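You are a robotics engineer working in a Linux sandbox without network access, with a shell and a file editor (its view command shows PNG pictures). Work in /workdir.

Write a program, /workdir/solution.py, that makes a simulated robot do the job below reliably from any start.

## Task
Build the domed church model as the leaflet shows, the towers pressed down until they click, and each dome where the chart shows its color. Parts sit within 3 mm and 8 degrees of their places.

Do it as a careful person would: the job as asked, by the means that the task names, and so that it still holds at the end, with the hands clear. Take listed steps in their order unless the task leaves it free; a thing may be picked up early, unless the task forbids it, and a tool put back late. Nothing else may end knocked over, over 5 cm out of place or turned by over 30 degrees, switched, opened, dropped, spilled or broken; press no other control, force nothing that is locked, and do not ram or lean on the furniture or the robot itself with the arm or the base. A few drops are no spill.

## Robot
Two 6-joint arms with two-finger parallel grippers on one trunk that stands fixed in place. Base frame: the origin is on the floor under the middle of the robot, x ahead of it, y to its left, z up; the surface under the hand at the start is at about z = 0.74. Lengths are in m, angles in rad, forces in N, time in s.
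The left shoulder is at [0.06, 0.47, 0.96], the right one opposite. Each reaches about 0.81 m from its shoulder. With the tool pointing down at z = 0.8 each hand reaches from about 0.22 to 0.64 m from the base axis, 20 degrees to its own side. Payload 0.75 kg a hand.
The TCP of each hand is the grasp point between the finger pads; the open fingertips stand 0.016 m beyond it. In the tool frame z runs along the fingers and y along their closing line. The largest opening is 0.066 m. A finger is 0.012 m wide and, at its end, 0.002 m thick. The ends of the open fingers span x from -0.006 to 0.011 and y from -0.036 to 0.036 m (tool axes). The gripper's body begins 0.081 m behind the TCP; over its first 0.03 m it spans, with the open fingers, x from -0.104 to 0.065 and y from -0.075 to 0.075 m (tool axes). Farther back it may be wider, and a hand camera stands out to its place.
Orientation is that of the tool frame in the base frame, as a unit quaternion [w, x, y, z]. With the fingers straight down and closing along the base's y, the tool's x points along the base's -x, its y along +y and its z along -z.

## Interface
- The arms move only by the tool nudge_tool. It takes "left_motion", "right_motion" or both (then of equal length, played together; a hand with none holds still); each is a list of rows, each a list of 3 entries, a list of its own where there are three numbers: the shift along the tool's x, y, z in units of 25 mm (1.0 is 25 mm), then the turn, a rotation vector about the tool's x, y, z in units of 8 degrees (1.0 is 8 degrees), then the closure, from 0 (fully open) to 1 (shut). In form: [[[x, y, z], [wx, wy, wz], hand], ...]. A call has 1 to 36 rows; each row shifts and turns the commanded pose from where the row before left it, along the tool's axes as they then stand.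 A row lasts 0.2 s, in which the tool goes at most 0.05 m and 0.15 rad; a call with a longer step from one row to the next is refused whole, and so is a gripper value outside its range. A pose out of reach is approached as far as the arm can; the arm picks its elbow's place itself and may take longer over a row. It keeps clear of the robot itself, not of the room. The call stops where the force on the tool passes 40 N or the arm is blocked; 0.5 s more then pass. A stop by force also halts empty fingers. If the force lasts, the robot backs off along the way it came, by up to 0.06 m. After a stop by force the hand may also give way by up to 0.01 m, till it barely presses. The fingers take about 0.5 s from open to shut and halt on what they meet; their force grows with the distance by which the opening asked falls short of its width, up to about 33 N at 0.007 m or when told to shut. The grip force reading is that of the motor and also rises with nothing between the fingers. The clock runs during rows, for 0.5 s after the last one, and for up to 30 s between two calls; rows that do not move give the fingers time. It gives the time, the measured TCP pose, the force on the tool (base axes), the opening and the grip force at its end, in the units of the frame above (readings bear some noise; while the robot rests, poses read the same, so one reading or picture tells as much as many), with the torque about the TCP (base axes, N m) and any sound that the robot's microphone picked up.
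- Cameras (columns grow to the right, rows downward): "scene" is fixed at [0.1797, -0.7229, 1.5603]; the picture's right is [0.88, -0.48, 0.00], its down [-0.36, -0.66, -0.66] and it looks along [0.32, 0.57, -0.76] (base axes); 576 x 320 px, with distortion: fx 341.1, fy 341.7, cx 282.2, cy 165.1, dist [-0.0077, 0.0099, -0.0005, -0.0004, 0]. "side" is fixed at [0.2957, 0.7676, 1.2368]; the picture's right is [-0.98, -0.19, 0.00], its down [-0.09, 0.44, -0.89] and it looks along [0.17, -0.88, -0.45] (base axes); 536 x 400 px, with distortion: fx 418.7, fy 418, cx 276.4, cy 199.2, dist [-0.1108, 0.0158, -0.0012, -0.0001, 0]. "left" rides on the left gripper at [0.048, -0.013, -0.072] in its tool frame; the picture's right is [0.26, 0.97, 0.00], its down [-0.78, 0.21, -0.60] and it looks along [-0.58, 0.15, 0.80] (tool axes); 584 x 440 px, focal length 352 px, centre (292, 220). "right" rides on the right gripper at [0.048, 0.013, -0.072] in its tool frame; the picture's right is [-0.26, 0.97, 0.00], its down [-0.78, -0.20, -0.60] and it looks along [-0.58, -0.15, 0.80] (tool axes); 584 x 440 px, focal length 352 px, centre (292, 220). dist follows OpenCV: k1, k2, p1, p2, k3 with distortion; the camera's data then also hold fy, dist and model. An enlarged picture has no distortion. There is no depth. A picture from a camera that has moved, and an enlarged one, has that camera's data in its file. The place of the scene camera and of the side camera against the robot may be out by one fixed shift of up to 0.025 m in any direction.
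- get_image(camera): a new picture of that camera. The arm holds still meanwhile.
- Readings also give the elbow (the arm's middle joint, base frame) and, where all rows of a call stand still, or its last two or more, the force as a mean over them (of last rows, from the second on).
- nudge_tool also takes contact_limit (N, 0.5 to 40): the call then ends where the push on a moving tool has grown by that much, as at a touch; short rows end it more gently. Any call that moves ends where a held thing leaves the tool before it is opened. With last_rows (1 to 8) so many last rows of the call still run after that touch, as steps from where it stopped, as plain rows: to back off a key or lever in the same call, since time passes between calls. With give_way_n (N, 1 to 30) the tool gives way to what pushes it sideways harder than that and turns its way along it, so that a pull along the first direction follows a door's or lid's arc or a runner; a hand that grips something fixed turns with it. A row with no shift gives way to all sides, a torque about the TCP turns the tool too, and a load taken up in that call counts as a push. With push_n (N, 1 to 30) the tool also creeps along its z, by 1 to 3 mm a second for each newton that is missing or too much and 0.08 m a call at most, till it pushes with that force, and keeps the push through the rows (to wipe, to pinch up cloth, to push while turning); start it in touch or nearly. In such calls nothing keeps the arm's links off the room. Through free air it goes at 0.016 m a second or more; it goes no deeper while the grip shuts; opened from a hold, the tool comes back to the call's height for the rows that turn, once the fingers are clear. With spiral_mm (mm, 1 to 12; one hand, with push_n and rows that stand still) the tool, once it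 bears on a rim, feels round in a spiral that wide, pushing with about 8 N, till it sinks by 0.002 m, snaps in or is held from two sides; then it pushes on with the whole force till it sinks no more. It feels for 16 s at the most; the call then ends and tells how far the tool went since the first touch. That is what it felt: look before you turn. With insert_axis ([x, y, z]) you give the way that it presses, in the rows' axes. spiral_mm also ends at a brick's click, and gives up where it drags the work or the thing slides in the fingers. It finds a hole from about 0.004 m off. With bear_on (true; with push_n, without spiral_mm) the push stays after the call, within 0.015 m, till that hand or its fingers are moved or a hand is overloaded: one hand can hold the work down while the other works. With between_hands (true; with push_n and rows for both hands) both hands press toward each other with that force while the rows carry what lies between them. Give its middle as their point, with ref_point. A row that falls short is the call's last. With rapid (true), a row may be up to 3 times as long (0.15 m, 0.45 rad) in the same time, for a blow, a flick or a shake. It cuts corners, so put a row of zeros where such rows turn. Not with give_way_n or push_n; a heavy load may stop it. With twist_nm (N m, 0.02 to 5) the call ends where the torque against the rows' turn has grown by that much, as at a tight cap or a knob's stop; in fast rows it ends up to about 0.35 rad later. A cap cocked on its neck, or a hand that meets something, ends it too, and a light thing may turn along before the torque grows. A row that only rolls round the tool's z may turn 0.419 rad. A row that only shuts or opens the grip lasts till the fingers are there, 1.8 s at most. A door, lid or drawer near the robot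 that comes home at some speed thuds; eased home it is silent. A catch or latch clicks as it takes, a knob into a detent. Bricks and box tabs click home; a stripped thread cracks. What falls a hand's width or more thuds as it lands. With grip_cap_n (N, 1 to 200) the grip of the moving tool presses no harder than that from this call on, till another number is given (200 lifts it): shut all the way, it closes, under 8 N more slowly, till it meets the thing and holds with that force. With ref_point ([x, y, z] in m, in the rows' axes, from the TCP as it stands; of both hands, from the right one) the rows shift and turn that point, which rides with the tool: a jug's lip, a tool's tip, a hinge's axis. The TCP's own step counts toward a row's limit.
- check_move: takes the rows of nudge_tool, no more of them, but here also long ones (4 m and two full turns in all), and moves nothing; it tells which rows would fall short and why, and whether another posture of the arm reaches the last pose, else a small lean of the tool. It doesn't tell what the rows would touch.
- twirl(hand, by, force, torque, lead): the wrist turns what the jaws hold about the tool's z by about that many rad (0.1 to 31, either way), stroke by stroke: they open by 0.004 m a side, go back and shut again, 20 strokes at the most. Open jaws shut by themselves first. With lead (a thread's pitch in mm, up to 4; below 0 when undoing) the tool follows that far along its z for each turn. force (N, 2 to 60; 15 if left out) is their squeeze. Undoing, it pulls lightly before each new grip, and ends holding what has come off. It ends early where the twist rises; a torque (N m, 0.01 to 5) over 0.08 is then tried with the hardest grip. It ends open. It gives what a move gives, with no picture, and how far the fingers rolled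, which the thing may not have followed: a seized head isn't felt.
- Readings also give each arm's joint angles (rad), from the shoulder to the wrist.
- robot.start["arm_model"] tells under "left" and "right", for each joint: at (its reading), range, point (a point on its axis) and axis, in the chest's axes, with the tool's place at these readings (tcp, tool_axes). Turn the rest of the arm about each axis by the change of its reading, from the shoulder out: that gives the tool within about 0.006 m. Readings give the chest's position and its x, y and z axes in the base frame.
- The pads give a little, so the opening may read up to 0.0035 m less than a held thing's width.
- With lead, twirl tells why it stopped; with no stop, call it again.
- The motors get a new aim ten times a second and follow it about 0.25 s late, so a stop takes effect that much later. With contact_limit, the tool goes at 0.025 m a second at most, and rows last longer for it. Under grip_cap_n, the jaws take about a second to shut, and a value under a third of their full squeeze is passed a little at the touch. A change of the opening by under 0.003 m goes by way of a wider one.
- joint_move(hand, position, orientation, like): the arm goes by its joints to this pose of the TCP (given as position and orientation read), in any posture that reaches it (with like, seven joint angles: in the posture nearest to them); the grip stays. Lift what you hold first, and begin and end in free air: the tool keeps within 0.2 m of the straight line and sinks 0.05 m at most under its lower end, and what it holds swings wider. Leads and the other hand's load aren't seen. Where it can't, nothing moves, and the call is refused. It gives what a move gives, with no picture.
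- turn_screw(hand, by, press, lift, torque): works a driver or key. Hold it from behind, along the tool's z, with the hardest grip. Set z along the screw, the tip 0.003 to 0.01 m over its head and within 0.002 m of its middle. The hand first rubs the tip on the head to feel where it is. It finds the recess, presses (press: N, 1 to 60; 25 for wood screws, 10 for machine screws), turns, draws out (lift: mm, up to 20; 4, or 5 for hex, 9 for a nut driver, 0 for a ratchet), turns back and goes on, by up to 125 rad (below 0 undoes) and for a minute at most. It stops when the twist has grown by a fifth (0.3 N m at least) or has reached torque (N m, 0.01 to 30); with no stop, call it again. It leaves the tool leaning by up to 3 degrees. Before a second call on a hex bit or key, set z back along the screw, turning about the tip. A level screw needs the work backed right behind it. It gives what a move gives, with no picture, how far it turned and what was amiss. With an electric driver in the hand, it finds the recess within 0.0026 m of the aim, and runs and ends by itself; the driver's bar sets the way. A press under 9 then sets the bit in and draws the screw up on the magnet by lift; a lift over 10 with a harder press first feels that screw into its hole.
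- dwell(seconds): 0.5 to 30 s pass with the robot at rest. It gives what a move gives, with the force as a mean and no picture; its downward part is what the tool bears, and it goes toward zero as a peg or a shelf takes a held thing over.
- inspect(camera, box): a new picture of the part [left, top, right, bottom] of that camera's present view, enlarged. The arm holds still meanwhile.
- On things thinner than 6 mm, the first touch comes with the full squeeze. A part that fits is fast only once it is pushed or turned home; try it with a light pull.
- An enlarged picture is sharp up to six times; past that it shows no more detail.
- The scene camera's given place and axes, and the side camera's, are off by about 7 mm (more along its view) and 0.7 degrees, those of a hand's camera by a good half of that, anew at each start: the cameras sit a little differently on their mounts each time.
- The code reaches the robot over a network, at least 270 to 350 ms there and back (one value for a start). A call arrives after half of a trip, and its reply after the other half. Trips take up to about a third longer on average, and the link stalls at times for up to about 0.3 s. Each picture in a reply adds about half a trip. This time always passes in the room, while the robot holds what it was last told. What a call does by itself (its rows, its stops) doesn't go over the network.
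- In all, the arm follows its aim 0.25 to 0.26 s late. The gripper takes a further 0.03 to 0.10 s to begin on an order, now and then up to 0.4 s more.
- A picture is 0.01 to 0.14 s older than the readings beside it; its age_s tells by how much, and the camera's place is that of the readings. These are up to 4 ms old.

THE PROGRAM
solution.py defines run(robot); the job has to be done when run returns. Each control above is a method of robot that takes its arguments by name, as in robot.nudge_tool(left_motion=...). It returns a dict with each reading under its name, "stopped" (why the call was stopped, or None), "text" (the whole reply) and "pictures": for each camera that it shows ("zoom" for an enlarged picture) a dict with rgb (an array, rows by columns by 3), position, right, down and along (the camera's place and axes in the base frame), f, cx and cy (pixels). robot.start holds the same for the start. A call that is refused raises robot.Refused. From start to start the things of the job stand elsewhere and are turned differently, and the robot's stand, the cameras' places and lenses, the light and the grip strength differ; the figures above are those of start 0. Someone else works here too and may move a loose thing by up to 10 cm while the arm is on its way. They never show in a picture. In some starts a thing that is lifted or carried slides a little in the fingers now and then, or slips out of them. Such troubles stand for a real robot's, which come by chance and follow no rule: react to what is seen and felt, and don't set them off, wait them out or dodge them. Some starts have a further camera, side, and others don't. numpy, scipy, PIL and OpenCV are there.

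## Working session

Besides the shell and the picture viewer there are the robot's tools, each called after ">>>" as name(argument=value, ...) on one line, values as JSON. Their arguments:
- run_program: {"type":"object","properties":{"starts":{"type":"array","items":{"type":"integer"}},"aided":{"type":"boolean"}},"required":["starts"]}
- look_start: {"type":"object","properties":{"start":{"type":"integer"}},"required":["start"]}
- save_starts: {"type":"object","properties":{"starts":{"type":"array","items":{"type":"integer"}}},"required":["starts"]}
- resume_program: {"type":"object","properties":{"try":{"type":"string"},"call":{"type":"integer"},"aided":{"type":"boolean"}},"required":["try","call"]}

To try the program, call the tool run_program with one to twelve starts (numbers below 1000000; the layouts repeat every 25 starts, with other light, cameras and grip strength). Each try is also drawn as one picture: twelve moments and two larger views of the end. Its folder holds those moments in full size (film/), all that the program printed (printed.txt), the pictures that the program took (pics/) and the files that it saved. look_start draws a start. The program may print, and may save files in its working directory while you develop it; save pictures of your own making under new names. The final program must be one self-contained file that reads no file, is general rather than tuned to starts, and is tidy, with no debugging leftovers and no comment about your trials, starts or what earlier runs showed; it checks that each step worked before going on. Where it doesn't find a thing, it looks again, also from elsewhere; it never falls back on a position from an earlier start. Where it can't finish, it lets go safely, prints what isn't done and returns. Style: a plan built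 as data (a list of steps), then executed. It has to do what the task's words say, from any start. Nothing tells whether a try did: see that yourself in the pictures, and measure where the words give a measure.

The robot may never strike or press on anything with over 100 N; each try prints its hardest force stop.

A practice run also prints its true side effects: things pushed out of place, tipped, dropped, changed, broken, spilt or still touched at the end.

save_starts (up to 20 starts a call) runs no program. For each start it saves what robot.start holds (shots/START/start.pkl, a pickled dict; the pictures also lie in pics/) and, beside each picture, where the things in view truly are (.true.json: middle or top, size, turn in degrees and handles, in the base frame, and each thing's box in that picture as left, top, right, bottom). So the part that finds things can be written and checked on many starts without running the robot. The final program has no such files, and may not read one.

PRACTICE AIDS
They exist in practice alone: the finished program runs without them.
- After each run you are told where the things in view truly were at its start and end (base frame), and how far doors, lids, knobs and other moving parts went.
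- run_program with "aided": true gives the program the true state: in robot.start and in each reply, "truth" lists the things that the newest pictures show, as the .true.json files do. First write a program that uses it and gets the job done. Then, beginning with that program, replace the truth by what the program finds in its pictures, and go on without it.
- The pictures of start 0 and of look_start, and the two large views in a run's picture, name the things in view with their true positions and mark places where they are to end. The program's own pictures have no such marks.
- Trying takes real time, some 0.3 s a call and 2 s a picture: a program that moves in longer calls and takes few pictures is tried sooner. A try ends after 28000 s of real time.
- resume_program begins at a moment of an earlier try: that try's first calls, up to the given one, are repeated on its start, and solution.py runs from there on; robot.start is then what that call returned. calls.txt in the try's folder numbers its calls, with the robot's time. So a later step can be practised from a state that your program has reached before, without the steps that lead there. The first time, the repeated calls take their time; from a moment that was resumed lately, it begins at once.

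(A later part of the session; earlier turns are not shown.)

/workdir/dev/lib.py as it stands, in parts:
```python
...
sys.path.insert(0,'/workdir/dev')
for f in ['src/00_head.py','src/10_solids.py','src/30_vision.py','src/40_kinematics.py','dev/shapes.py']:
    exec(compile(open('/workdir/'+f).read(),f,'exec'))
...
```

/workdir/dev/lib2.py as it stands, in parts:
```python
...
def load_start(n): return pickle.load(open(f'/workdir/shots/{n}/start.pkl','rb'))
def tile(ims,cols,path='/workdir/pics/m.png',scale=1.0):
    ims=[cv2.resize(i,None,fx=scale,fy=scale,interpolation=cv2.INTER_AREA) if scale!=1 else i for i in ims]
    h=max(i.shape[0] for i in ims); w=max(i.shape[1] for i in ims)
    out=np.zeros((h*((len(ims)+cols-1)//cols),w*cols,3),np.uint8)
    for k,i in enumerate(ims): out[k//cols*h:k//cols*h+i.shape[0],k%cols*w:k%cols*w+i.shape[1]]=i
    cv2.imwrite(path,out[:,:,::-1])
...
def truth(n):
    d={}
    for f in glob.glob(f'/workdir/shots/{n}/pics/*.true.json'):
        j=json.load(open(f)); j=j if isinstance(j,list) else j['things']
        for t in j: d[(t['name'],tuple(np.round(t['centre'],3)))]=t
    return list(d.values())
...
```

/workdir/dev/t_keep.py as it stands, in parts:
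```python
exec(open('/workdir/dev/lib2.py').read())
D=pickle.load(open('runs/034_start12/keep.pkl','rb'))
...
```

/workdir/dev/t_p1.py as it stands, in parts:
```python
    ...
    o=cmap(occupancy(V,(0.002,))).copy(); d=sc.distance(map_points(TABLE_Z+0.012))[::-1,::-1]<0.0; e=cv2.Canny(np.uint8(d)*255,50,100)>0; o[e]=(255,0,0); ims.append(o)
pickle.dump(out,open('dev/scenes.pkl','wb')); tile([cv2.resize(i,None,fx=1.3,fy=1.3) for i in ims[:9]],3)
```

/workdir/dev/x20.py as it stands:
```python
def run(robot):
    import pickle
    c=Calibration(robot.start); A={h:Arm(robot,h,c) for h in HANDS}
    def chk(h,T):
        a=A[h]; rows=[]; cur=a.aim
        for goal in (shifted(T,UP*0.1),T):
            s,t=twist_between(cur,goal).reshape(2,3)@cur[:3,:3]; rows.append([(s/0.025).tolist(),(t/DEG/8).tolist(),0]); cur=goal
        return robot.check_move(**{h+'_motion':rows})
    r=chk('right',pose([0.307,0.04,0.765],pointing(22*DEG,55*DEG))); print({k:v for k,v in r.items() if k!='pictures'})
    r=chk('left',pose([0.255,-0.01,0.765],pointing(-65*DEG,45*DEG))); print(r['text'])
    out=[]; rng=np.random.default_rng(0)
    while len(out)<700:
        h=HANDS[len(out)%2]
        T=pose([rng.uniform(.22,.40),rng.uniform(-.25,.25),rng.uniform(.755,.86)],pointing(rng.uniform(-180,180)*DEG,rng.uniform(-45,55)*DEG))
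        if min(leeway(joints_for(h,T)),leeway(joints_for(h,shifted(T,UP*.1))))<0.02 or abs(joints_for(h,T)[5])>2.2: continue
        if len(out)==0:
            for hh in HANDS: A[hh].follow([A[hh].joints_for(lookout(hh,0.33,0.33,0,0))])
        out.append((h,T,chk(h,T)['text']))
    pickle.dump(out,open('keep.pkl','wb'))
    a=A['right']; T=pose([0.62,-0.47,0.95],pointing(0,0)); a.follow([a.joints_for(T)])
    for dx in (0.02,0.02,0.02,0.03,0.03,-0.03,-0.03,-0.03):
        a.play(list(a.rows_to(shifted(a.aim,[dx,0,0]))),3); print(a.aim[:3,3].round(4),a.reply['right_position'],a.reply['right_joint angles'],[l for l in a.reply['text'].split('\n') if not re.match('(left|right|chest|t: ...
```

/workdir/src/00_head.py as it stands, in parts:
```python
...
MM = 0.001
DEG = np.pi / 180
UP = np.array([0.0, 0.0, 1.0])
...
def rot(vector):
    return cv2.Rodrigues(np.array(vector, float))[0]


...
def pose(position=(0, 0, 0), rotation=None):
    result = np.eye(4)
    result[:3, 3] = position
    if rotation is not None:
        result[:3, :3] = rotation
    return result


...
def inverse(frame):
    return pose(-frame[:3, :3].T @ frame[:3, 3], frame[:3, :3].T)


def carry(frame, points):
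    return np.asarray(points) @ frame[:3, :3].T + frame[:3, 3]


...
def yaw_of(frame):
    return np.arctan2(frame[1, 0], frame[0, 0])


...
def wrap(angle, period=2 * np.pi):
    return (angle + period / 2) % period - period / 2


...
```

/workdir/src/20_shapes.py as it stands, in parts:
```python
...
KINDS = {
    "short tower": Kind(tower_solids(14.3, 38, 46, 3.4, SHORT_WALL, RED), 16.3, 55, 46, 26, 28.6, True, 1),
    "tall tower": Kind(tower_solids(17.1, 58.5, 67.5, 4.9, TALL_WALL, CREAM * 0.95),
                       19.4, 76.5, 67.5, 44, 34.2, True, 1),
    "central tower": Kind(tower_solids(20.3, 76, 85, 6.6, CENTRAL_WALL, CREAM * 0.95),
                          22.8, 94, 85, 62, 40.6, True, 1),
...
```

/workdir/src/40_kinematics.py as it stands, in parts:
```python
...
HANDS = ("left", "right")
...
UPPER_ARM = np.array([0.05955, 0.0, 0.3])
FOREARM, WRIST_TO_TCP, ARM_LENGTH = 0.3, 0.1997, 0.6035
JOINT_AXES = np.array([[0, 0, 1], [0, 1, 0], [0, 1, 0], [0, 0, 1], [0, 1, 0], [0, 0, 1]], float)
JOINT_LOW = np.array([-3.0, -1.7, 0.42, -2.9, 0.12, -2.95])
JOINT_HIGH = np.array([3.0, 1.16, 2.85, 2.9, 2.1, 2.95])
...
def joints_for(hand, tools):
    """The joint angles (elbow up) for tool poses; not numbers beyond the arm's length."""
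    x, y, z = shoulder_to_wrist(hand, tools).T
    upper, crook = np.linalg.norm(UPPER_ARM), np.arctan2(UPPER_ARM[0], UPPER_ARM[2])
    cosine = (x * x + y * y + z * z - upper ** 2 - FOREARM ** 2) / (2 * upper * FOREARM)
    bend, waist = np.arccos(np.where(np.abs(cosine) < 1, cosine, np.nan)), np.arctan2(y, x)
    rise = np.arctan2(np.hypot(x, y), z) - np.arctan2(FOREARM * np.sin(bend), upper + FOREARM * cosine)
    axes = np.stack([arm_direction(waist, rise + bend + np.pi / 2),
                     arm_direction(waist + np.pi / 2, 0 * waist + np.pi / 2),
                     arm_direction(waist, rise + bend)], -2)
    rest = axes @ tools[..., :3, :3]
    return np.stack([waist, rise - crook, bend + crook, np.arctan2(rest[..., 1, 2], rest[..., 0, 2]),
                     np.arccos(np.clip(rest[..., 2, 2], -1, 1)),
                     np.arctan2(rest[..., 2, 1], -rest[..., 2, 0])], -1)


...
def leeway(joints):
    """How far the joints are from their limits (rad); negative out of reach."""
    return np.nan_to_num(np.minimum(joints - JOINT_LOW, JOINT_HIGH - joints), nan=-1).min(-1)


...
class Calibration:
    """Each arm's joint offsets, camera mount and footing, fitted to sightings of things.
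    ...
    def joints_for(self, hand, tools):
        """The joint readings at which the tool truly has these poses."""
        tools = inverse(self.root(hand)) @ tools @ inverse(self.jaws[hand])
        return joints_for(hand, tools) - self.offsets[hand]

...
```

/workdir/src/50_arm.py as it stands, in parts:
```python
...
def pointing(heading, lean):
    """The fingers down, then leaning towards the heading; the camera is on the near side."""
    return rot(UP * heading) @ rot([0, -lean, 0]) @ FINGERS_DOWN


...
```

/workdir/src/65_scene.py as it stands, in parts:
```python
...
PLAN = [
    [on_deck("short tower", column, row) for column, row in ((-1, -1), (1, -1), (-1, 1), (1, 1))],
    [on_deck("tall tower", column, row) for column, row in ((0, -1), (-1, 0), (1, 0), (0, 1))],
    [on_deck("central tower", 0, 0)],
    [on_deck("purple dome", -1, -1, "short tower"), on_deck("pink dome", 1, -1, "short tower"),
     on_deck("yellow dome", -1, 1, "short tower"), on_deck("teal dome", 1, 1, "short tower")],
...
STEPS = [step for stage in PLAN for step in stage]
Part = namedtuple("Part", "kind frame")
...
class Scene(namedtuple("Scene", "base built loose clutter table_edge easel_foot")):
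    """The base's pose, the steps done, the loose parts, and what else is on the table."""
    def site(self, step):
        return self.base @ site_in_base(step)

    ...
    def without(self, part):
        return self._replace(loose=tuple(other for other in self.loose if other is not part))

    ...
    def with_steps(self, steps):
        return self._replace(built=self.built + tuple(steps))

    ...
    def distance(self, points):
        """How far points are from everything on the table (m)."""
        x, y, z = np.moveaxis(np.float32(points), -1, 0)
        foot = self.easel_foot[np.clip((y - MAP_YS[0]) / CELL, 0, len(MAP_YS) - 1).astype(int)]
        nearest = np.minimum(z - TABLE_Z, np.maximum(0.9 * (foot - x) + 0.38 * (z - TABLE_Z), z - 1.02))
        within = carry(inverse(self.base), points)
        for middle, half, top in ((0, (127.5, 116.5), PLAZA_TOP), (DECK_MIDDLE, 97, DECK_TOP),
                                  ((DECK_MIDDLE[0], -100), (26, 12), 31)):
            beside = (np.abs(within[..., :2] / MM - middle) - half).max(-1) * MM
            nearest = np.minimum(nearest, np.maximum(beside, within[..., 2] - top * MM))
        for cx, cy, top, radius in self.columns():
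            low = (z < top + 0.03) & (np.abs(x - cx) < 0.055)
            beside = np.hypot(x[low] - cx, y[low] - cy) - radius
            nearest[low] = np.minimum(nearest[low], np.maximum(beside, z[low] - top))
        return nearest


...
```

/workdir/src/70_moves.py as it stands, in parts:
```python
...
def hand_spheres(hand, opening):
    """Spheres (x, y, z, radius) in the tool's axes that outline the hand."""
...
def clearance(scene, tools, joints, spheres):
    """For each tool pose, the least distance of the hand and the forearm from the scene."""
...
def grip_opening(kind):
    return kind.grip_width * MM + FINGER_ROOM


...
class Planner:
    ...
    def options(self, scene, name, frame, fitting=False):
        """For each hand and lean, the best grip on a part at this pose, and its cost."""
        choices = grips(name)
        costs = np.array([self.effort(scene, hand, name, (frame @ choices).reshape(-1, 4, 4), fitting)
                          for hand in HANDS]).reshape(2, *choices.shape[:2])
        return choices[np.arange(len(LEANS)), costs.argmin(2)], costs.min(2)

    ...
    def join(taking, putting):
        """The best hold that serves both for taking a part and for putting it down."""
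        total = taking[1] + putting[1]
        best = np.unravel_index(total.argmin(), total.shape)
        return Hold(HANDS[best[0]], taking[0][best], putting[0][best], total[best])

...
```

>>> run_program(starts=[13,14,16,17,19,20,21,22,23], aided=true)

```text
start 13: the program ran to its end; ended at 95 s after 36 calls; force stops 0; side effects: none; picture: runs/035_start13/film.png
truly, at the start (base frame, m): church model base middle [0.467, -0.06, 0.763], turned -90.0 degrees; small dome middle [0.309, -0.159, 0.766], turned 54.0 degrees; small dome middle [0.297, 0.126, 0.766], turned -16.0 degrees; small dome middle [0.294, -0.093, 0.766], turned 15.0 degrees; small dome middle [0.31, -0.011, 0.766], turned -72.0 degrees; large dome middle [0.621, 0.153, 0.77], turned -120.0 degrees; large dome middle [0.281, -0.263, 0.77], turned -174.0 degrees; large dome middle [0.627, -0.025, 0.77], turned 46.0 degrees; large dome middle [0.36, -0.295, 0.77], turned -153.0 degrees; tent spire middle [0.448, -0.337, 0.773], turned 167.0 degrees; top dome middle [0.628, -0.166, 0.763], turned 6.0 degrees; model tree middle [0.387, 0.105, 0.762], turned 75.0 degrees; short tower middle [0.544, 0.377, 0.767], turned -22.0 degrees; short tower middle [0.603, -0.259, 0.767], turned -65.0 degrees; short tower middle [0.378, 0.21, 0.767], turned 101.0 degrees; short tower middle [0.426, -0.426, 0.767], turned -69.0 degrees
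truly, at the end (base frame, m): church model base middle [0.467, -0.06, 0.763], turned -90.0 degrees; small dome middle [0.309, -0.159, 0.766], turned 54.0 degrees; small dome middle [0.297, 0.126, 0.766], turned -16.0 degrees; small dome middle [0.294, -0.093, 0.766], turned 15.0 degrees; small dome middle [0.31, -0.011, 0.766], turned -72.0 degrees; large dome middle [0.621, 0.153, 0.77], turned -120.0 degrees; large dome middle [0.281, -0.263, 0.77], turned -174.0 degrees; large dome middle [0.627, -0.025, 0.77], turned 46.0 degrees; large dome middle [0.36, -0.295, 0.77], turned -153.0 degrees; tent spire middle [0.448, -0.337, 0.773], turned 167.0 degrees; top dome middle [0.628, -0.166, 0.763], turned 6.0 degrees; model tree middle [0.387, 0.105, 0.762], turned 75.0 degrees; short tower middle [0.544, 0.377, 0.767], turned -22.0 degrees; short tower middle [0.603, -0.259, 0.767], turned -65.0 degrees; short tower middle [0.378, 0.21, 0.767], turned 101.0 degrees; short tower middle [0.426, -0.426, 0.767], turned -69.0 degrees
built; 0; pics; 16; real 92s cpu 14s mem 303

start 14: the program ran to its end; ended at 90 s after 36 calls; force stops 0; side effects: none; picture: runs/035_start14/film.png
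truly, at the start (base frame, m): church model base middle [0.378, -0.168, 0.763], turned -92.0 degrees; small dome middle [0.315, -0.554, 0.766], turned 26.0 degrees; small dome middle [0.467, 0.102, 0.766], turned 148.0 degrees; small dome middle [0.524, -0.48, 0.766], turned -178.0 degrees; small dome middle [0.418, 0.275, 0.766], turned 174.0 degrees; large dome middle [0.478, 0.264, 0.77], turned 164.0 degrees; large dome middle [0.42, -0.438, 0.77], turned -67.0 degrees; large dome middle [0.334, 0.119, 0.77], turned 93.0 degrees; large dome middle [0.323, -0.365, 0.77], turned -166.0 degrees; tent spire middle [0.668, -0.231, 0.773], turned -173.0 degrees; top dome middle [0.574, -0.182, 0.763], turned -164.0 degrees; model tree middle [0.388, 0.161, 0.762], turned 89.0 degrees; short tower middle [0.591, 0.178, 0.767], turned 144.0 degrees; short tower middle [0.467, -0.339, 0.767], turned -36.0 degrees; short tower middle [0.442, 0.191, 0.767], turned 106.0 degrees; short tower middle [0.302, -0.43, 0.767], turned -81.0 degrees
truly, at the end (base frame, m): church model base middle [0.378, -0.168, 0.763], turned -92.0 degrees; small dome middle [0.315, -0.554, 0.766], turned 26.0 degrees; small dome middle [0.467, 0.102, 0.766], turned 148.0 degrees; small dome middle [0.524, -0.48, 0.766], turned -178.0 degrees; small dome middle [0.418, 0.275, 0.766], turned 174.0 degrees; large dome middle [0.478, 0.264, 0.77], turned 164.0 degrees; large dome middle [0.42, -0.438, 0.77], turned -67.0 degrees; large dome middle [0.334, 0.119, 0.77], turned 93.0 degrees; large dome middle [0.323, -0.365, 0.77], turned -166.0 degrees; tent spire middle [0.668, -0.231, 0.773], turned -173.0 degrees; top dome middle [0.574, -0.182, 0.763], turned -164.0 degrees; model tree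 middle [0.388, 0.161, 0.762], turned 89.0 degrees; short tower middle [0.591, 0.178, 0.767], turned 144.0 degrees; short tower middle [0.467, -0.339, 0.767], turned -36.0 degrees; short tower middle [0.442, 0.191, 0.767], turned 106.0 degrees; short tower middle [0.302, -0.43, 0.767], turned -81.0 degrees
built; 0; pics; 16; real 105s cpu 14s mem 305

start 16: the program ran to its end; ended at 93 s after 36 calls; force stops 0; side effects: none; picture: runs/035_start16/film.png
truly, at the start (base frame, m): church model base middle [0.465, -0.07, 0.763], turned -90.0 degrees; small dome middle [0.396, -0.351, 0.766], turned -23.0 degrees; small dome middle [0.57, 0.24, 0.766], turned -28.0 degrees; small dome middle [0.508, -0.275, 0.766], turned -92.0 degrees; small dome middle [0.622, 0.092, 0.766], turned 143.0 degrees; large dome middle [0.61, 0.159, 0.77], turned -15.0 degrees; large dome middle [0.293, -0.095, 0.77], turned 112.0 degrees; large dome middle [0.399, 0.279, 0.77], turned 145.0 degrees; large dome middle [0.276, -0.178, 0.77], turned 8.0 degrees; tent spire middle [0.678, -0.138, 0.773], turned 149.0 degrees; top dome middle [0.456, -0.236, 0.763], turned -137.0 degrees; model tree middle [0.296, 0.049, 0.762], turned 177.0 degrees; short tower middle [0.3, -0.006, 0.767], turned 174.0 degrees; short tower middle [0.521, -0.347, 0.767], turned 133.0 degrees; short tower middle [0.416, 0.355, 0.767], turned -176.0 degrees; short tower middle [0.564, -0.288, 0.767], turned 27.0 degrees
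truly, at the end (base frame, m): church model base middle [0.465, -0.07, 0.763], turned -90.0 degrees; small dome middle [0.396, -0.351, 0.766], turned -23.0 degrees; small dome middle [0.57, 0.24, 0.766], turned -28.0 degrees; small dome middle [0.508, -0.275, 0.766], turned -92.0 degrees; small dome middle [0.622, 0.092, 0.766], turned 143.0 degrees; large dome middle [0.61, 0.159, 0.77], turned -15.0 degrees; large dome middle [0.293, -0.095, 0.77], turned 112.0 degrees; large dome middle [0.399, 0.279, 0.77], turned 145.0 degrees; large dome middle [0.276, -0.178, 0.77], turned 8.0 degrees; tent spire middle [0.678, -0.138, 0.773], turned 149.0 degrees; top dome middle [0.456, -0.236, 0.763], turned -137.0 degrees; model tree middle [0.296, 0.049, 0.762], turned 177.0 degrees; short tower middle [0.3, -0.006, 0.767], turned 174.0 degrees; short tower middle [0.521, -0.347, 0.767], turned 133.0 degrees; short tower middle [0.416, 0.355, 0.767], turned -176.0 degrees; short tower middle [0.564, -0.288, 0.767], turned 27.0 degrees
built; 0; pics; 16; real 106s cpu 15s mem 299

start 17: the program ran to its end; ended at 95 s after 36 calls; force stops 0; side effects: none; picture: runs/035_start17/film.png
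truly, at the start (base frame, m): church model base middle [0.517, -0.051, 0.763], turned 93.0 degrees; small dome middle [0.349, -0.303, 0.766], turned 122.0 degrees; small dome middle [0.493, 0.275, 0.766], turned -11.0 degrees; small dome middle [0.327, -0.456, 0.766], turned -171.0 degrees; small dome middle [0.593, 0.24, 0.766], turned 171.0 degrees; large dome middle [0.504, 0.177, 0.77], turned 43.0 degrees; large dome middle [0.407, -0.475, 0.77], turned -116.0 degrees; large dome middle [0.57, 0.177, 0.77], turned -164.0 degrees; large dome middle [0.307, -0.137, 0.77], turned 135.0 degrees; tent spire middle [0.63, -0.422, 0.773], turned 138.0 degrees; top dome middle [0.337, -0.206, 0.763], turned 58.0 degrees; model tree middle [0.345, -0.016, 0.762], turned -58.0 degrees; short tower middle [0.475, 0.375, 0.767], turned 102.0 degrees; short tower middle [0.444, -0.414, 0.767], turned -10.0 degrees; short tower middle [0.443, 0.239, 0.767], turned 85.0 degrees; short tower middle [0.573, -0.337, 0.767], turned 23.0 degrees
truly, at the end (base frame, m): church model base middle [0.517, -0.051, 0.763], turned 93.0 degrees; small dome middle [0.349, -0.303, 0.766], turned 122.0 degrees; small dome middle [0.493, 0.275, 0.766], turned -11.0 degrees; small dome middle [0.327, -0.456, 0.766], turned -171.0 degrees; small dome middle [0.593, 0.24, 0.766], turned 171.0 degrees; large dome middle [0.504, 0.177, 0.77], turned 43.0 degrees; large dome middle [0.407, -0.475, 0.77], turned -116.0 degrees; large dome middle [0.57, 0.177, 0.77], turned -164.0 degrees; large dome middle [0.307, -0.137, 0.77], turned 135.0 degrees; tent spire middle [0.63, -0.422, 0.773], turned 138.0 degrees; top dome middle [0.337, -0.206, 0.763], turned 58.0 degrees; model tree middle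 [0.345, -0.016, 0.762], turned -58.0 degrees; short tower middle [0.475, 0.375, 0.767], turned 102.0 degrees; short tower middle [0.444, -0.414, 0.767], turned -10.0 degrees; short tower middle [0.443, 0.239, 0.767], turned 85.0 degrees; short tower middle [0.573, -0.337, 0.767], turned 23.0 degrees
built; 0; pics; 16; real 107s cpu 16s mem 303

start 19: the program ran to its end; ended at 96 s after 36 calls; force stops 0; side effects: none; picture: runs/035_start19/film.png
truly, at the start (base frame, m): church model base middle [0.49, -0.032, 0.763], turned -89.0 degrees; small dome middle [0.574, -0.278, 0.766], turned 122.0 degrees; small dome middle [0.471, 0.132, 0.766], turned -178.0 degrees; small dome middle [0.514, -0.197, 0.766], turned -102.0 degrees; small dome middle [0.326, -0.182, 0.766], turned 94.0 degrees; large dome middle [0.506, 0.442, 0.77], turned -121.0 degrees; large dome middle [0.583, -0.218, 0.77], turned 29.0 degrees; large dome middle [0.339, 0.246, 0.77], turned 140.0 degrees; large dome middle [0.332, -0.024, 0.77], turned -172.0 degrees; tent spire middle [0.299, -0.242, 0.773], turned 157.0 degrees; top dome middle [0.486, -0.296, 0.763], turned -38.0 degrees; model tree middle [0.355, 0.31, 0.762], turned 62.0 degrees; short tower middle [0.471, 0.292, 0.767], turned 20.0 degrees; short tower middle [0.427, -0.383, 0.767], turned -157.0 degrees; short tower middle [0.536, 0.33, 0.767], turned -178.0 degrees; short tower middle [0.541, -0.365, 0.767], turned -103.0 degrees
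truly, at the end (base frame, m): church model base middle [0.49, -0.032, 0.763], turned -89.0 degrees; small dome middle [0.574, -0.278, 0.766], turned 122.0 degrees; small dome middle [0.471, 0.132, 0.766], turned -178.0 degrees; small dome middle [0.514, -0.197, 0.766], turned -102.0 degrees; small dome middle [0.326, -0.182, 0.766], turned 94.0 degrees; large dome middle [0.506, 0.442, 0.77], turned -121.0 degrees; large dome middle [0.583, -0.218, 0.77], turned 29.0 degrees; large dome middle [0.339, 0.246, 0.77], turned 140.0 degrees; large dome middle [0.332, -0.024, 0.77], turned -172.0 degrees; tent spire middle [0.299, -0.242, 0.773], turned 157.0 degrees; top dome middle [0.486, -0.296, 0.763], turned -38.0 degrees; model tree middle [0.355, 0.31, 0.762], turned 62.0 degrees; short tower middle [0.471, 0.292, 0.767], turned 20.0 degrees; short tower middle [0.427, -0.383, 0.767], turned -157.0 degrees; short tower middle [0.536, 0.33, 0.767], turned -178.0 degrees; short tower middle [0.541, -0.365, 0.767], turned -103.0 degrees
built; 0; pics; 16; real 111s cpu 17s mem 308

start 20: the program ran to its end; ended at 91 s after 36 calls; force stops 0; side effects: none; picture: runs/035_start20/film.png
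truly, at the start (base frame, m): church model base middle [0.585, -0.098, 0.763], turned 91.0 degrees; small dome middle [0.439, -0.431, 0.766], turned -109.0 degrees; small dome middle [0.626, 0.249, 0.766], turned -134.0 degrees; small dome middle [0.4, -0.38, 0.766], turned -93.0 degrees; small dome middle [0.351, -0.013, 0.766], turned -17.0 degrees; large dome middle [0.576, 0.071, 0.77], turned -94.0 degrees; large dome middle [0.336, -0.143, 0.77], turned 162.0 degrees; large dome middle [0.425, 0.113, 0.77], turned -65.0 degrees; large dome middle [0.317, -0.442, 0.77], turned -145.0 degrees; tent spire middle [0.41, -0.324, 0.773], turned -77.0 degrees; top dome middle [0.677, -0.284, 0.763], turned -25.0 degrees; model tree middle [0.544, 0.13, 0.762], turned -7.0 degrees; short tower middle [0.401, -0.117, 0.767], turned 55.0 degrees; short tower middle [0.553, -0.366, 0.767], turned 103.0 degrees; short tower middle [0.42, 0.035, 0.767], turned -34.0 degrees; short tower middle [0.58, -0.434, 0.767], turned -53.0 degrees
truly, at the end (base frame, m): church model base middle [0.585, -0.098, 0.763], turned 91.0 degrees; small dome middle [0.439, -0.431, 0.766], turned -109.0 degrees; small dome middle [0.626, 0.249, 0.766], turned -134.0 degrees; small dome middle [0.4, -0.38, 0.766], turned -93.0 degrees; small dome middle [0.351, -0.013, 0.766], turned -17.0 degrees; large dome middle [0.576, 0.071, 0.77], turned -94.0 degrees; large dome middle [0.336, -0.143, 0.77], turned 162.0 degrees; large dome middle [0.425, 0.113, 0.77], turned -65.0 degrees; large dome middle [0.317, -0.442, 0.77], turned -145.0 degrees; tent spire middle [0.41, -0.324, 0.773], turned -77.0 degrees; top dome middle [0.677, -0.284, 0.763], turned -25.0 degrees; model tree middle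 [0.544, 0.13, 0.762], turned -7.0 degrees; short tower middle [0.401, -0.117, 0.767], turned 55.0 degrees; short tower middle [0.553, -0.366, 0.767], turned 103.0 degrees; short tower middle [0.42, 0.035, 0.767], turned -34.0 degrees; short tower middle [0.58, -0.434, 0.767], turned -53.0 degrees
built; 0; pics; 16; real 99s cpu 16s mem 311

start 21: the program ran to its end; ended at 96 s after 36 calls; force stops 0; side effects: none; picture: runs/035_start21/film.png
truly, at the start (base frame, m): church model base middle [0.517, -0.061, 0.763], turned -90.0 degrees; small dome middle [0.411, -0.367, 0.766], turned 124.0 degrees; small dome middle [0.582, 0.303, 0.766], turned -175.0 degrees; small dome middle [0.331, -0.279, 0.766], turned -26.0 degrees; small dome middle [0.533, 0.252, 0.766], turned 142.0 degrees; large dome middle [0.359, 0.201, 0.77], turned 180.0 degrees; large dome middle [0.687, -0.39, 0.77], turned 153.0 degrees; large dome middle [0.323, -0.179, 0.77], turned -49.0 degrees; large dome middle [0.622, -0.416, 0.77], turned 149.0 degrees; tent spire middle [0.538, -0.449, 0.773], turned -75.0 degrees; top dome middle [0.672, -0.231, 0.763], turned -73.0 degrees; model tree middle [0.669, 0.252, 0.762], turned -159.0 degrees; short tower middle [0.34, -0.002, 0.767], turned 166.0 degrees; short tower middle [0.452, -0.274, 0.767], turned 164.0 degrees; short tower middle [0.502, 0.125, 0.767], turned -56.0 degrees; short tower middle [0.683, -0.139, 0.767], turned 52.0 degrees
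truly, at the end (base frame, m): church model base middle [0.517, -0.061, 0.763], turned -90.0 degrees; small dome middle [0.411, -0.367, 0.766], turned 124.0 degrees; small dome middle [0.582, 0.303, 0.766], turned -175.0 degrees; small dome middle [0.331, -0.279, 0.766], turned -26.0 degrees; small dome middle [0.533, 0.252, 0.766], turned 142.0 degrees; large dome middle [0.359, 0.201, 0.77], turned 180.0 degrees; large dome middle [0.687, -0.39, 0.77], turned 153.0 degrees; large dome middle [0.323, -0.179, 0.77], turned -49.0 degrees; large dome middle [0.622, -0.416, 0.77], turned 149.0 degrees; tent spire middle [0.538, -0.449, 0.773], turned -75.0 degrees; top dome middle [0.672, -0.231, 0.763], turned -73.0 degrees; model tree middle [0.669, 0.252, 0.762], turned -159.0 degrees; short tower middle [0.34, -0.002, 0.767], turned 166.0 degrees; short tower middle [0.452, -0.274, 0.767], turned 164.0 degrees; short tower middle [0.502, 0.125, 0.767], turned -56.0 degrees; short tower middle [0.683, -0.139, 0.767], turned 52.0 degrees
built; 0; pics; 16; real 112s cpu 16s mem 308

start 22: the program ran to its end; ended at 96 s after 36 calls; force stops 0; side effects: none; picture: runs/035_start22/film.png
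truly, at the start (base frame, m): church model base middle [0.479, -0.009, 0.763], turned -87.0 degrees; small dome middle [0.459, -0.385, 0.766], turned 145.0 degrees; small dome middle [0.339, 0.171, 0.766], turned -58.0 degrees; small dome middle [0.661, -0.175, 0.766], turned 139.0 degrees; small dome middle [0.43, 0.306, 0.766], turned 82.0 degrees; large dome middle [0.517, 0.437, 0.77], turned 145.0 degrees; large dome middle [0.305, 0.005, 0.77], turned 72.0 degrees; large dome middle [0.548, 0.177, 0.77], turned -52.0 degrees; large dome middle [0.623, -0.316, 0.77], turned -127.0 degrees; tent spire middle [0.375, -0.246, 0.773], turned 41.0 degrees; top dome middle [0.431, -0.275, 0.763], turned 158.0 degrees; model tree middle [0.408, 0.388, 0.762], turned 161.0 degrees; short tower middle [0.636, 0.159, 0.767], turned 176.0 degrees; short tower middle [0.535, -0.291, 0.767], turned -16.0 degrees; short tower middle [0.547, 0.31, 0.767], turned -86.0 degrees; short tower middle [0.399, -0.336, 0.767], turned -110.0 degrees
truly, at the end (base frame, m): church model base middle [0.479, -0.009, 0.763], turned -87.0 degrees; small dome middle [0.459, -0.385, 0.766], turned 145.0 degrees; small dome middle [0.339, 0.171, 0.766], turned -58.0 degrees; small dome middle [0.661, -0.175, 0.766], turned 139.0 degrees; small dome middle [0.43, 0.306, 0.766], turned 82.0 degrees; large dome middle [0.517, 0.437, 0.77], turned 145.0 degrees; large dome middle [0.305, 0.005, 0.77], turned 72.0 degrees; large dome middle [0.548, 0.177, 0.77], turned -52.0 degrees; large dome middle [0.623, -0.316, 0.77], turned -127.0 degrees; tent spire middle [0.375, -0.246, 0.773], turned 41.0 degrees; top dome middle [0.431, -0.275, 0.763], turned 158.0 degrees; model tree middle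 [0.408, 0.388, 0.762], turned 161.0 degrees; short tower middle [0.636, 0.159, 0.767], turned 176.0 degrees; short tower middle [0.535, -0.291, 0.767], turned -16.0 degrees; short tower middle [0.547, 0.31, 0.767], turned -86.0 degrees; short tower middle [0.399, -0.336, 0.767], turned -110.0 degrees
built; 0; pics; 16; real 106s cpu 16s mem 308

start 23: the program ran to its end; ended at 96 s after 37 calls; force stops 0; side effects: none; picture: runs/035_start23/film.png
truly, at the start (base frame, m): church model base middle [0.467, 0.039, 0.763], turned -90.0 degrees; small dome middle [0.277, -0.236, 0.766], turned -145.0 degrees; small dome middle [0.309, -0.008, 0.766], turned -27.0 degrees; small dome middle [0.611, -0.131, 0.766], turned 110.0 degrees; small dome middle [0.36, 0.381, 0.766], turned 145.0 degrees; large dome middle [0.585, 0.249, 0.77], turned -3.0 degrees; large dome middle [0.406, -0.153, 0.77], turned -140.0 degrees; large dome middle [0.609, 0.395, 0.77], turned 180.0 degrees; large dome middle [0.339, -0.363, 0.77], turned -11.0 degrees; tent spire middle [0.275, -0.132, 0.773], turned -5.0 degrees; top dome middle [0.614, -0.352, 0.763], turned -78.0 degrees; model tree middle [0.449, 0.401, 0.762], turned 172.0 degrees; short tower middle [0.534, 0.341, 0.767], turned 18.0 degrees; short tower middle [0.279, -0.314, 0.767], turned 75.0 degrees; short tower middle [0.298, 0.105, 0.767], turned -96.0 degrees; short tower middle [0.555, -0.163, 0.767], turned 134.0 degrees
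truly, at the end (base frame, m): church model base middle [0.467, 0.039, 0.763], turned -90.0 degrees; small dome middle [0.277, -0.236, 0.766], turned -145.0 degrees; small dome middle [0.309, -0.008, 0.766], turned -27.0 degrees; small dome middle [0.611, -0.131, 0.766], turned 110.0 degrees; small dome middle [0.36, 0.381, 0.766], turned 145.0 degrees; large dome middle [0.585, 0.249, 0.77], turned -3.0 degrees; large dome middle [0.406, -0.153, 0.77], turned -140.0 degrees; large dome middle [0.609, 0.395, 0.77], turned 180.0 degrees; large dome middle [0.339, -0.363, 0.77], turned -11.0 degrees; tent spire middle [0.275, -0.132, 0.773], turned -5.0 degrees; top dome middle [0.614, -0.352, 0.763], turned -78.0 degrees; model tree middle [0.449, 0.401, 0.762], turned 172.0 degrees; short tower middle [0.534, 0.341, 0.767], turned 18.0 degrees; short tower middle [0.279, -0.314, 0.767], turned 75.0 degrees; short tower middle [0.298, 0.105, 0.767], turned -96.0 degrees; short tower middle [0.555, -0.163, 0.767], turned 134.0 degrees
built; 0; pics; 16; real 111s cpu 15s mem 307
```

```bash
cd /workdir; cat > dev/mk_scenes.py <<'E'
exec(open('/workdir/dev/lib2.py').read())
old=pickle.load(open('dev/scenes.pkl','rb')); out={}
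for run,(t,d) in old.items(): out[int(run.split('start')[1])]=(t[0],[],t[2],*t[3:]),d
for f in sorted(glob.glob('runs/03[35]_start*/log.pkl')):
    n=int(f.split('start')[1].split('/')[0]); L,d,_,fin=pickle.load(open(f,'rb'))
    out[n]=(L[16]['scene'] if len(L)>16 and n!=12 else fin),d
    if len(L)>16 and len(out[n][0][2])<20:
        s=out[n][0]; c=L[16]['calls']; 
        first=[e['calls'][0][1] for e in L[16:] if e['calls'] and e['calls'][0][0]=='part'][0]
        if not c: first=[p for p in L[17]['scene'][2] if all(np.linalg.norm(p[1][:2,3]-q[1][:2,3])>1e-6 for q in s[2])]; first=None
        out[n]=((s[0],s[1],list(s[2])+[first],*s[3:]),d) if first else ((old[[k for k in old if k.endswith('start%d'%n)][0]][0][0],[],*old[[k for k in old if k.endswith('start%d'%n)][0]][0][2:]),d)
pickle.dump(out,open('dev/scenes25.pkl','wb'))
for n in sorted(out):
    s=out[n][0]; T=truth(n); e=[min(np.linalg.norm(np.array(t['centre'][:2])-p[1][:2,3]) for p in s[2])*1e3 for t in T if any(w in t['name'] for w in('dome','tower','spire','tree'))]
    print(n,len(s[2]),len(s[3]),'%.3f'%s[4],'err %.1f/%.1f'%(np.median(e),max(e)),end=' | ')
ims=[]
for n in range(25):
    P=load_start(n)['pictures']['scene']; T=[t for t in truth(n) if 'chart' in t['name']]
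    ims.append(P['rgb'][:230,276:].copy()); cv2.putText(ims[-1],str(n),(5,20),0,0.7,(255,0,0),2)
tile(ims,5,scale=1.2)
E
python dev/mk_scenes.py
```

```text
0 20 4 0.220 err 3.2/8.1 | 1 20 6 0.260 err 3.2/7.3 | 2 20 4 0.272 err 5.3/8.8 | 3 20 7 0.272 err 2.0/3.4 | 4 20 6 0.272 err 8.1/12.2 | 5 20 7 0.272 err 0.9/2.0 | 6 20 4 0.220 err 3.3/4.7 | 7 20 7 0.272 err 7.8/10.7 | 8 20 5 0.272 err 7.2/10.8 | 9 20 7 0.264 err 6.1/10.0 | 10 20 5 0.268 err 3.3/5.5 | 11 20 4 0.220 err 3.2/6.4 | 12 20 4 0.220 err 1.1/2.9 | 13 20 5 0.224 err 4.6/5.8 | 14 20 4 0.220 err 7.2/10.6 | 15 20 3 0.268 err 3.0/4.5 | 16 20 6 0.228 err 7.2/11.5 | 17 20 7 0.224 err 8.1/14.2 | 18 20 7 0.220 err 3.0/5.4 | 19 20 7 0.272 err 2.2/4.1 | 20 20 5 0.272 err 2.8/3.7 | 21 20 3 0.272 err 8.8/11.5 | 22 20 7 0.276 err 3.4/4.1 | 23 20 5 0.224 err 6.5/10.6 | 24 20 4 0.276 err 6.7/9.1 | 
```

View /workdir/pics/m.png

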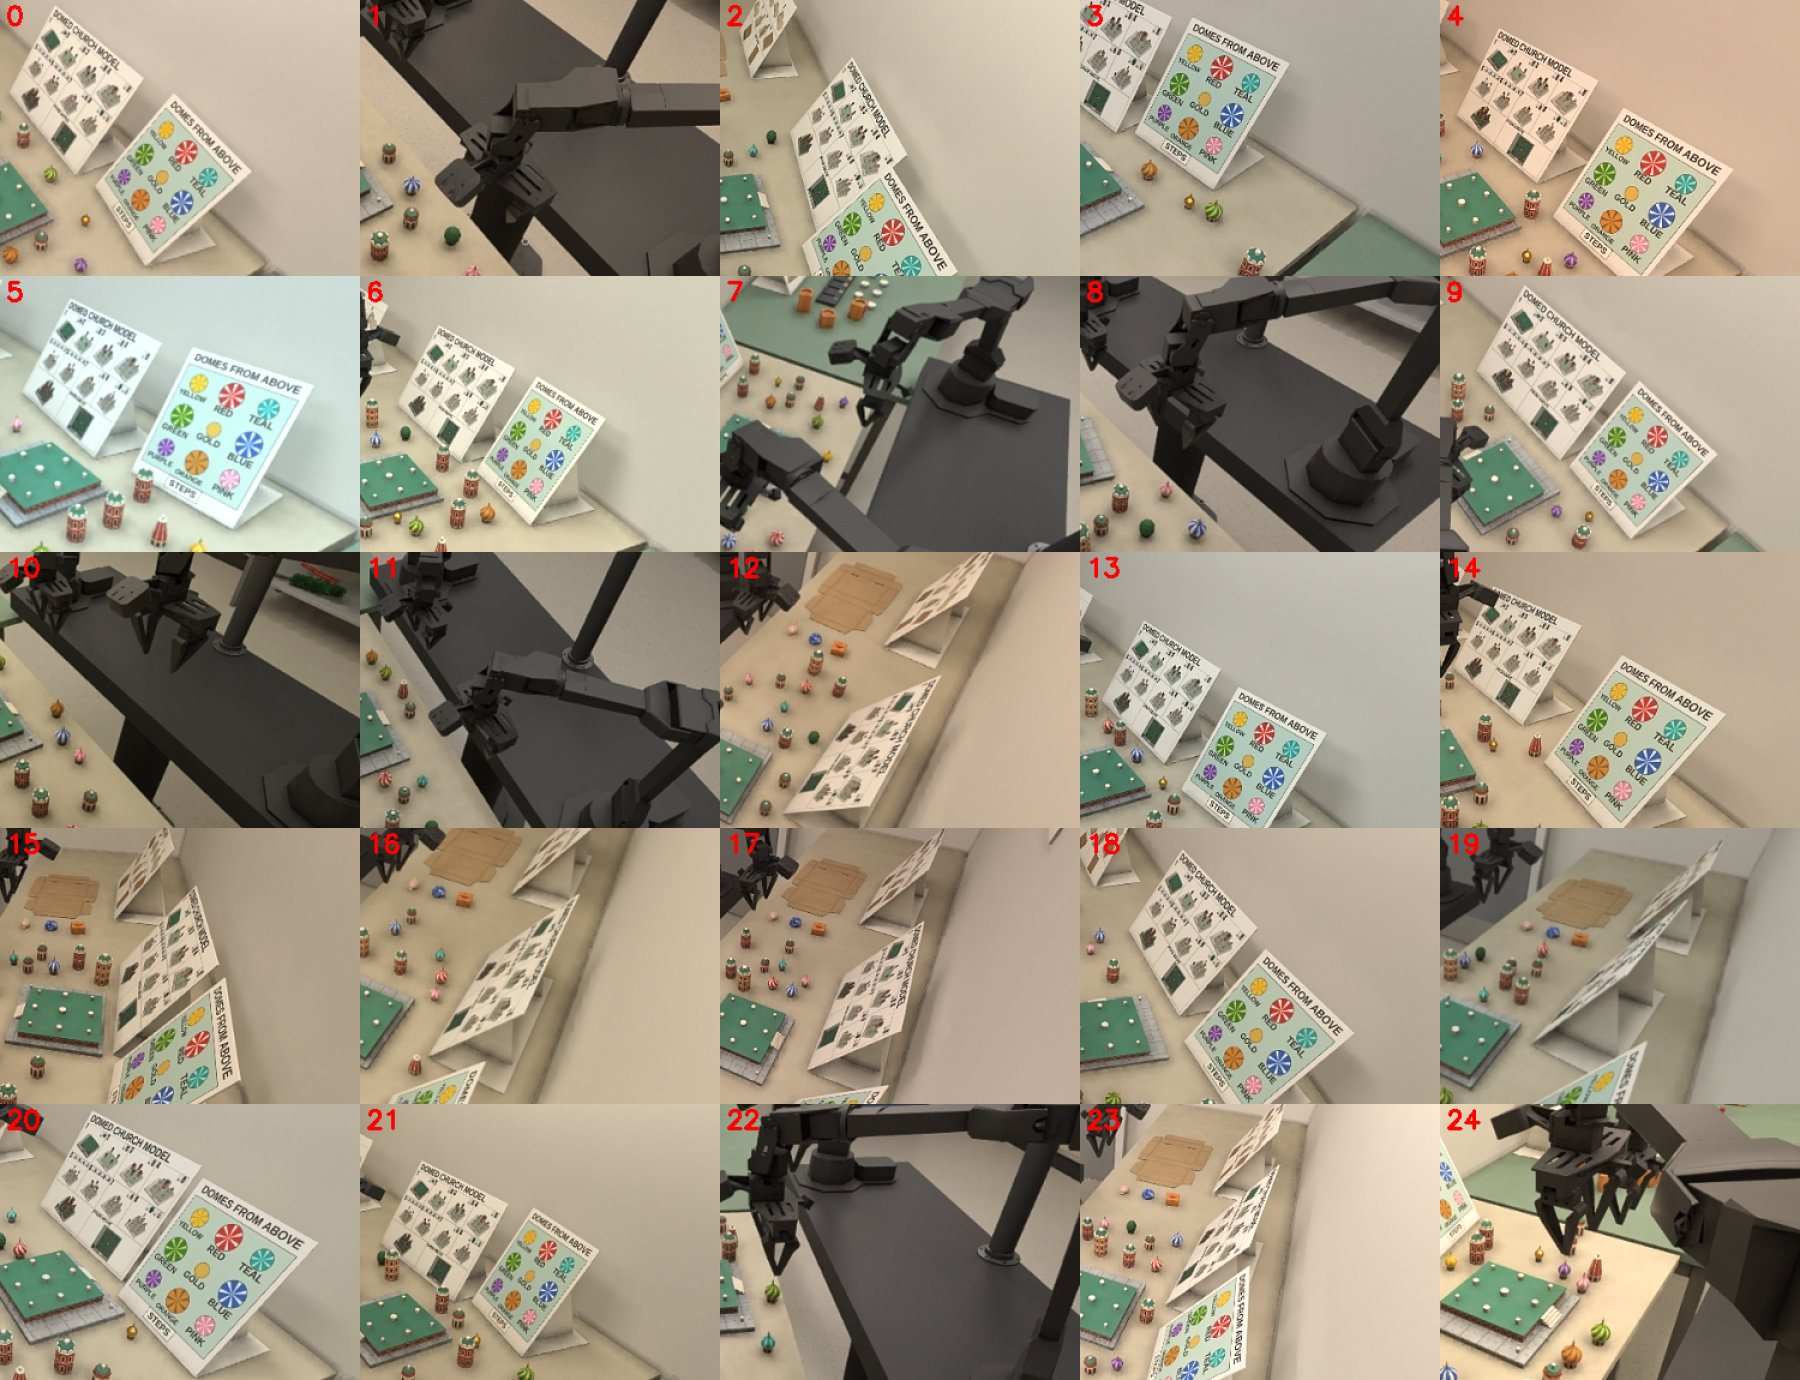

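```bash
cd /workdir; cp -r src src_old2; python - <<'E'
import re
def sub(p,a,b,c=1):
    s=open(p).read(); assert s.count(a)>=1,(p,a); open(p,'w').write(s.replace(a,b) if c==0 else s.replace(a,b,c))
p='src/40_kinematics.py'
sub(p,"0.3, 0.1997, 0.6035","0.3, 0.1997, 0.598")
sub(p,"[-3.0, -1.7, 0.42,","[-3.0, -1.7, 0.6,")
sub(p,'''"""The joint angles (elbow up) for tool poses; not numbers beyond the arm's length."""''','''"""The joint angles (elbow up) for tool poses; beyond the arm's length the elbow is straight."""''')
sub(p,'''    cosine = (x * x + y * y + z * z - upper ** 2 - FOREARM ** 2) / (2 * upper * FOREARM)
    bend, waist = np.arccos(np.where(np.abs(cosine) < 1, cosine, np.nan)), np.arctan2(y, x)
''','''    cosine = np.clip((x * x + y * y + z * z - upper ** 2 - FOREARM ** 2) / (2 * upper * FOREARM), -1, 1)
    bend, waist = np.arccos(cosine), np.arctan2(y, x)
''')
sub(p,"np.nan_to_num(np.minimum(joints - JOINT_LOW, JOINT_HIGH - joints), nan=-1).min(-1)","np.minimum(joints - JOINT_LOW, JOINT_HIGH - joints).min(-1)")
p='src/65_scene.py'
sub(p,'''        within = carry(inverse(self.base), points)
''','''        own_stand = np.hypot(np.maximum(x - 0.1, 0), np.maximum(z - 0.75, 0)) - 0.105
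        nearest, within = np.minimum(nearest, own_stand), carry(inverse(self.base), points)
''')
sub(p,"How far points are from everything on the table (m).","How far points are from the table, all that is on it, and the robot's stand (m).")
E
cat > dev/t_p3.py <<'E'
exec(open('/workdir/dev/lib2.py').read())
SC=pickle.load(open('/workdir/dev/scenes25.pkl','rb'))
def get(n,m=None):
    t,d=SC[n]; c=Calibration.__new__(Calibration); c.__dict__=SC[n if m is None else m][1]
    return Scene(t[0],(),tuple(Part(*p) for p in t[2]),*t[3:]),c
def lean_of(T): return -np.arctan2(T[2,0],-T[2,2])/DEG
if __name__=='__main__':
  for n in range(25):
    sc,c=get(n); P=Planner(c); txt=[]; now=sc
    for stage in PLAN:
        kinds={s.kind for s in stage}
        for p in sc.loose:
            if p.kind in kinds:
                a,b=P.options(sc.without(p),*p)[1].min(),P.options(now.without(p),*p)[1].min()
                if b>2.5: txt.append('take %s(%.0f,%.0f) %.1f>%.1f'%(p.kind[:5],*p.frame[:2,3]/MM,a,b))
        now=now._replace(loose=tuple(p for p in now.loose if p.kind not in kinds))
        for s in stage:
            b=P.options(now,s.kind,now.site(s),True)[1].min()
            if b>3.5: txt.append('PUT %s(%.0f,%.0f) %.1f'%(s.kind[:5],*now.site(s)[:2,3]/MM,b))
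        now=now.with_steps(stage)
    print(n,(sc.base[:2,3]/MM).round(),'%.0f'%(yaw_of(sc.base)/DEG),'; '.join(txt))
E
python dev/t_p3.py
```

```text
0 [458. -96.] -90 take green(644,-102) 0.9>inf
1 [ 512. -128.] -91 
2 [547. -77.] 92 
3 [ 515. -242.] 84 
4 [519.  33.] -91 take tall (684,-62) 1.5>inf
5 [530.   5.] -90 
6 [ 466. -163.] -90 
7 [540.  -9.] -0 
8 [476. -10.] -18 
9 [567. -12.] 176 PUT tree(677,73) inf
10 [ 513. -109.] -90 take tent (668,-106) inf>inf
11 [466. -58.] -90 
12 [ 466. -107.] -84 take short(645,-34) inf>inf
13 [471. -61.] -90 take blue (632,-26) inf>inf
14 [ 376. -164.] -91 
15 [582. 171.] -89 
16 [471. -67.] -89 take tent (687,-131) 3.6>3.6
17 [524. -56.] 92 
18 [509. -18.] 177 PUT tree(619,67) inf
19 [492. -32.] -89 
20 [585. -96.] 91 PUT short(644,-7) inf; PUT pink (644,-7) 4.6; PUT tree(679,-198) 3.7
21 [515. -66.] -91 take tall (688,-64) inf>inf
22 [482.  -8.] -87 
23 [469.  45.] -89 take tall (626,56) 0.8>inf
24 [522. -64.] -90 take short(672,46) inf>inf; take yello(712,-146) inf>inf
```

```bash
cd /workdir; cat > dev/t_p4.py <<'E'
__name__='x'; exec(open('/workdir/dev/t_p3.py').read())
def search(sc,c,name,frame,height,opening,rolls,heads,low3=0.6,pad=14):
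    JOINT_LOW[2]=low3; best=(-1,)
    for hand in HANDS:
        O=[(h,l,r) for h in heads for l in range(-70,76,3) for r in rolls]
        T=[]
        for h,l,r in O:
            R=pointing(h*DEG,l*DEG); ax=rot(UP*h*DEG)[:,0]; R=rot(ax*r*DEG)@R
            T.append(frame@pose(UP*height*MM-R@np.array([3,0,pad])*MM,R))
        T=np.array(T); J=c.joints_for(hand,T); ok=np.flatnonzero(leeway(J)>0)
        if not len(ok): continue
        g=clearance(sc,T[ok],J[ok],hand_spheres(hand,opening)); k=g.argmax(); o=O[ok[k]]
        askew=wrap(yaw_of(frame)+o[0]*DEG-J[ok[k],0])/DEG
        if g[k]>best[0]: best=(g[k],'%s gap %.0f lean %d roll %d askew %.0f'%(hand[0],g[k]/MM,o[1],o[2],askew))
    return best[-1]
cases=[(10,668,-106),(12,645,-34),(13,632,-26),(21,688,-64),(24,672,46),(24,712,-146),(16,687,-131)]
for n,x,y in cases:
    sc,c=get(n); p=min(sc.loose,key=lambda p:np.hypot(*(p.frame[:2,3]/MM-(x,y)))); k=KINDS[p.kind]; s=sc.without(p); H=range(0,360,45) if k.sided else range(0,360,10); F=range(0,360,10)
    print(n,p.kind,'\n  std',search(s,c,*p,k.grip_height,grip_opening(k),[0],H),'| j3 .45',search(s,c,*p,k.grip_height,grip_opening(k),[0],H,0.45),'| free head',search(s,c,*p,k.grip_height,grip_opening(k),[0],F),
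      '\n  roll',search(s,c,*p,k.grip_height,grip_opening(k),[-20,-10,10,20],F),'| +6mm',search(s,c,*p,k.grip_height+6,grip_opening(k),[0],F),'| top',search(s,c,*p,k.height-5,0.025,[0],F))
for n,kind,x,y in [(9,'tree',677,73),(18,'tree',619,67),(20,'short',644,-7),(20,'tree',679,-198)]:
    sc,c=get(n); st=min([s for s in STEPS if s.kind.startswith(kind)],key=lambda s:np.hypot(*(sc.site(s)[:2,3]/MM-(x,y)))); k=KINDS[st.kind]; H=range(0,360,45) if k.sided else range(0,360,10); F=range(0,360,10)
    for label,s in (('empty',sc),('built',sc._replace(loose=()).with_steps(STEPS[:18]))):
        if label=='built' and kind!='tree': continue
        p=(st.kind,sc.site(st)); print(n,st.kind,label,'std',search(s,c,*p,k.grip_height,grip_opening(k),[0],H),'| free',search(s,c,*p,k.grip_height,grip_opening(k),[0],F),'| roll',search(s,c,*p,k.grip_height,grip_opening(k),[-30,-15,15,30],F))
E
python dev/t_p4.py
```

```text
10 tent spire 
  std r gap -5 lean 41 roll 0 askew -12 | j3 .45 r gap -5 lean 41 roll 0 askew -12 | free head r gap -5 lean 41 roll 0 askew -12 
  roll r gap 0 lean 38 roll 10 askew -9 | +6mm r gap 2 lean 38 roll 0 askew 1 | top r gap 34 lean 44 roll 0 askew -37
12 short tower 
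  std r gap -6 lean 50 roll 0 askew 1 | j3 .45 r gap -6 lean 50 roll 0 askew 1 | free head r gap -6 lean 50 roll 0 askew -5 
  roll r gap -4 lean 47 roll 20 askew -13 | +6mm r gap 6 lean 47 roll 0 askew -5 | top r gap 17 lean 44 roll 0 askew -5
13 blue dome 
  std r gap -5 lean 47 roll 0 askew -6 | j3 .45 r gap -5 lean 47 roll 0 askew -6 | free head r gap -5 lean 47 roll 0 askew -6 
  roll r gap 8 lean 41 roll 20 askew -25 | +6mm r gap 4 lean 47 roll 0 askew -19 | top r gap 31 lean 41 roll 0 askew 6
21 tall tower 
  std -1 | j3 .45 -1 | free head -1 
  roll -1 | +6mm r gap 6 lean 56 roll 0 askew 2 | top r gap 32 lean 50 roll 0 askew 2
24 short tower 
  std -1 | j3 .45 -1 | free head -1 
  roll -1 | +6mm l gap 7 lean 65 roll 0 askew 4 | top l gap 24 lean 53 roll 0 askew -9
24 yellow dome 
  std r gap -8 lean -46 roll 0 askew -172 | j3 .45 r gap -8 lean -46 roll 0 askew -172 | free head r gap -8 lean -46 roll 0 askew -172 
  roll r gap 1 lean 44 roll -20 askew 16 | +6mm r gap -4 lean 47 roll 0 askew 8 | top r gap 6 lean 47 roll 0 askew 21
16 tent spire 
  std r gap 4 lean -40 roll 0 askew -166 | j3 .45 r gap 4 lean -40 roll 0 askew -166 | free head r gap 4 lean 44 roll 0 askew 20 
  roll r gap 0 lean 41 roll 10 askew -15 | +6mm r gap 8 lean 53 roll 0 askew 34 | top r gap 32 lean 47 roll 0 askew 20
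9 tree empty std l gap 5 lean 47 roll 0 askew 2 | free l gap 5 lean 47 roll 0 askew 2 | roll l gap 11 lean 47 roll -15 askew 23
9 tree built std l gap -0 lean 56 roll 0 askew -24 | free l gap -0 lean 56 roll 0 askew -24 | roll l gap 5 lean 56 roll -15 askew -14
18 tree empty std l gap 12 lean 38 roll 0 askew 42 | free l gap 12 lean 38 roll 0 askew 42 | roll l gap 12 lean -22 roll 15 askew -144
18 tree built std l gap 2 lean -34 roll 0 askew 150 | free l gap 2 lean -34 roll 0 askew 150 | roll l gap 7 lean 11 roll -30 askew 40
20 short tower empty std r gap 12 lean 59 roll 0 askew -20 | free r gap 14 lean 53 roll 0 askew -7 | roll r gap 11 lean 50 roll 15 askew -16
20 tree empty std r gap 9 lean 59 roll 0 askew 51 | free r gap 9 lean 59 roll 0 askew 51 | roll r gap 12 lean -22 roll 15 askew -128
20 tree built std r gap 9 lean 65 roll 0 askew 52 | free r gap 9 lean 65 roll 0 askew 52 | roll r gap 11 lean -22 roll 15 askew -128
```

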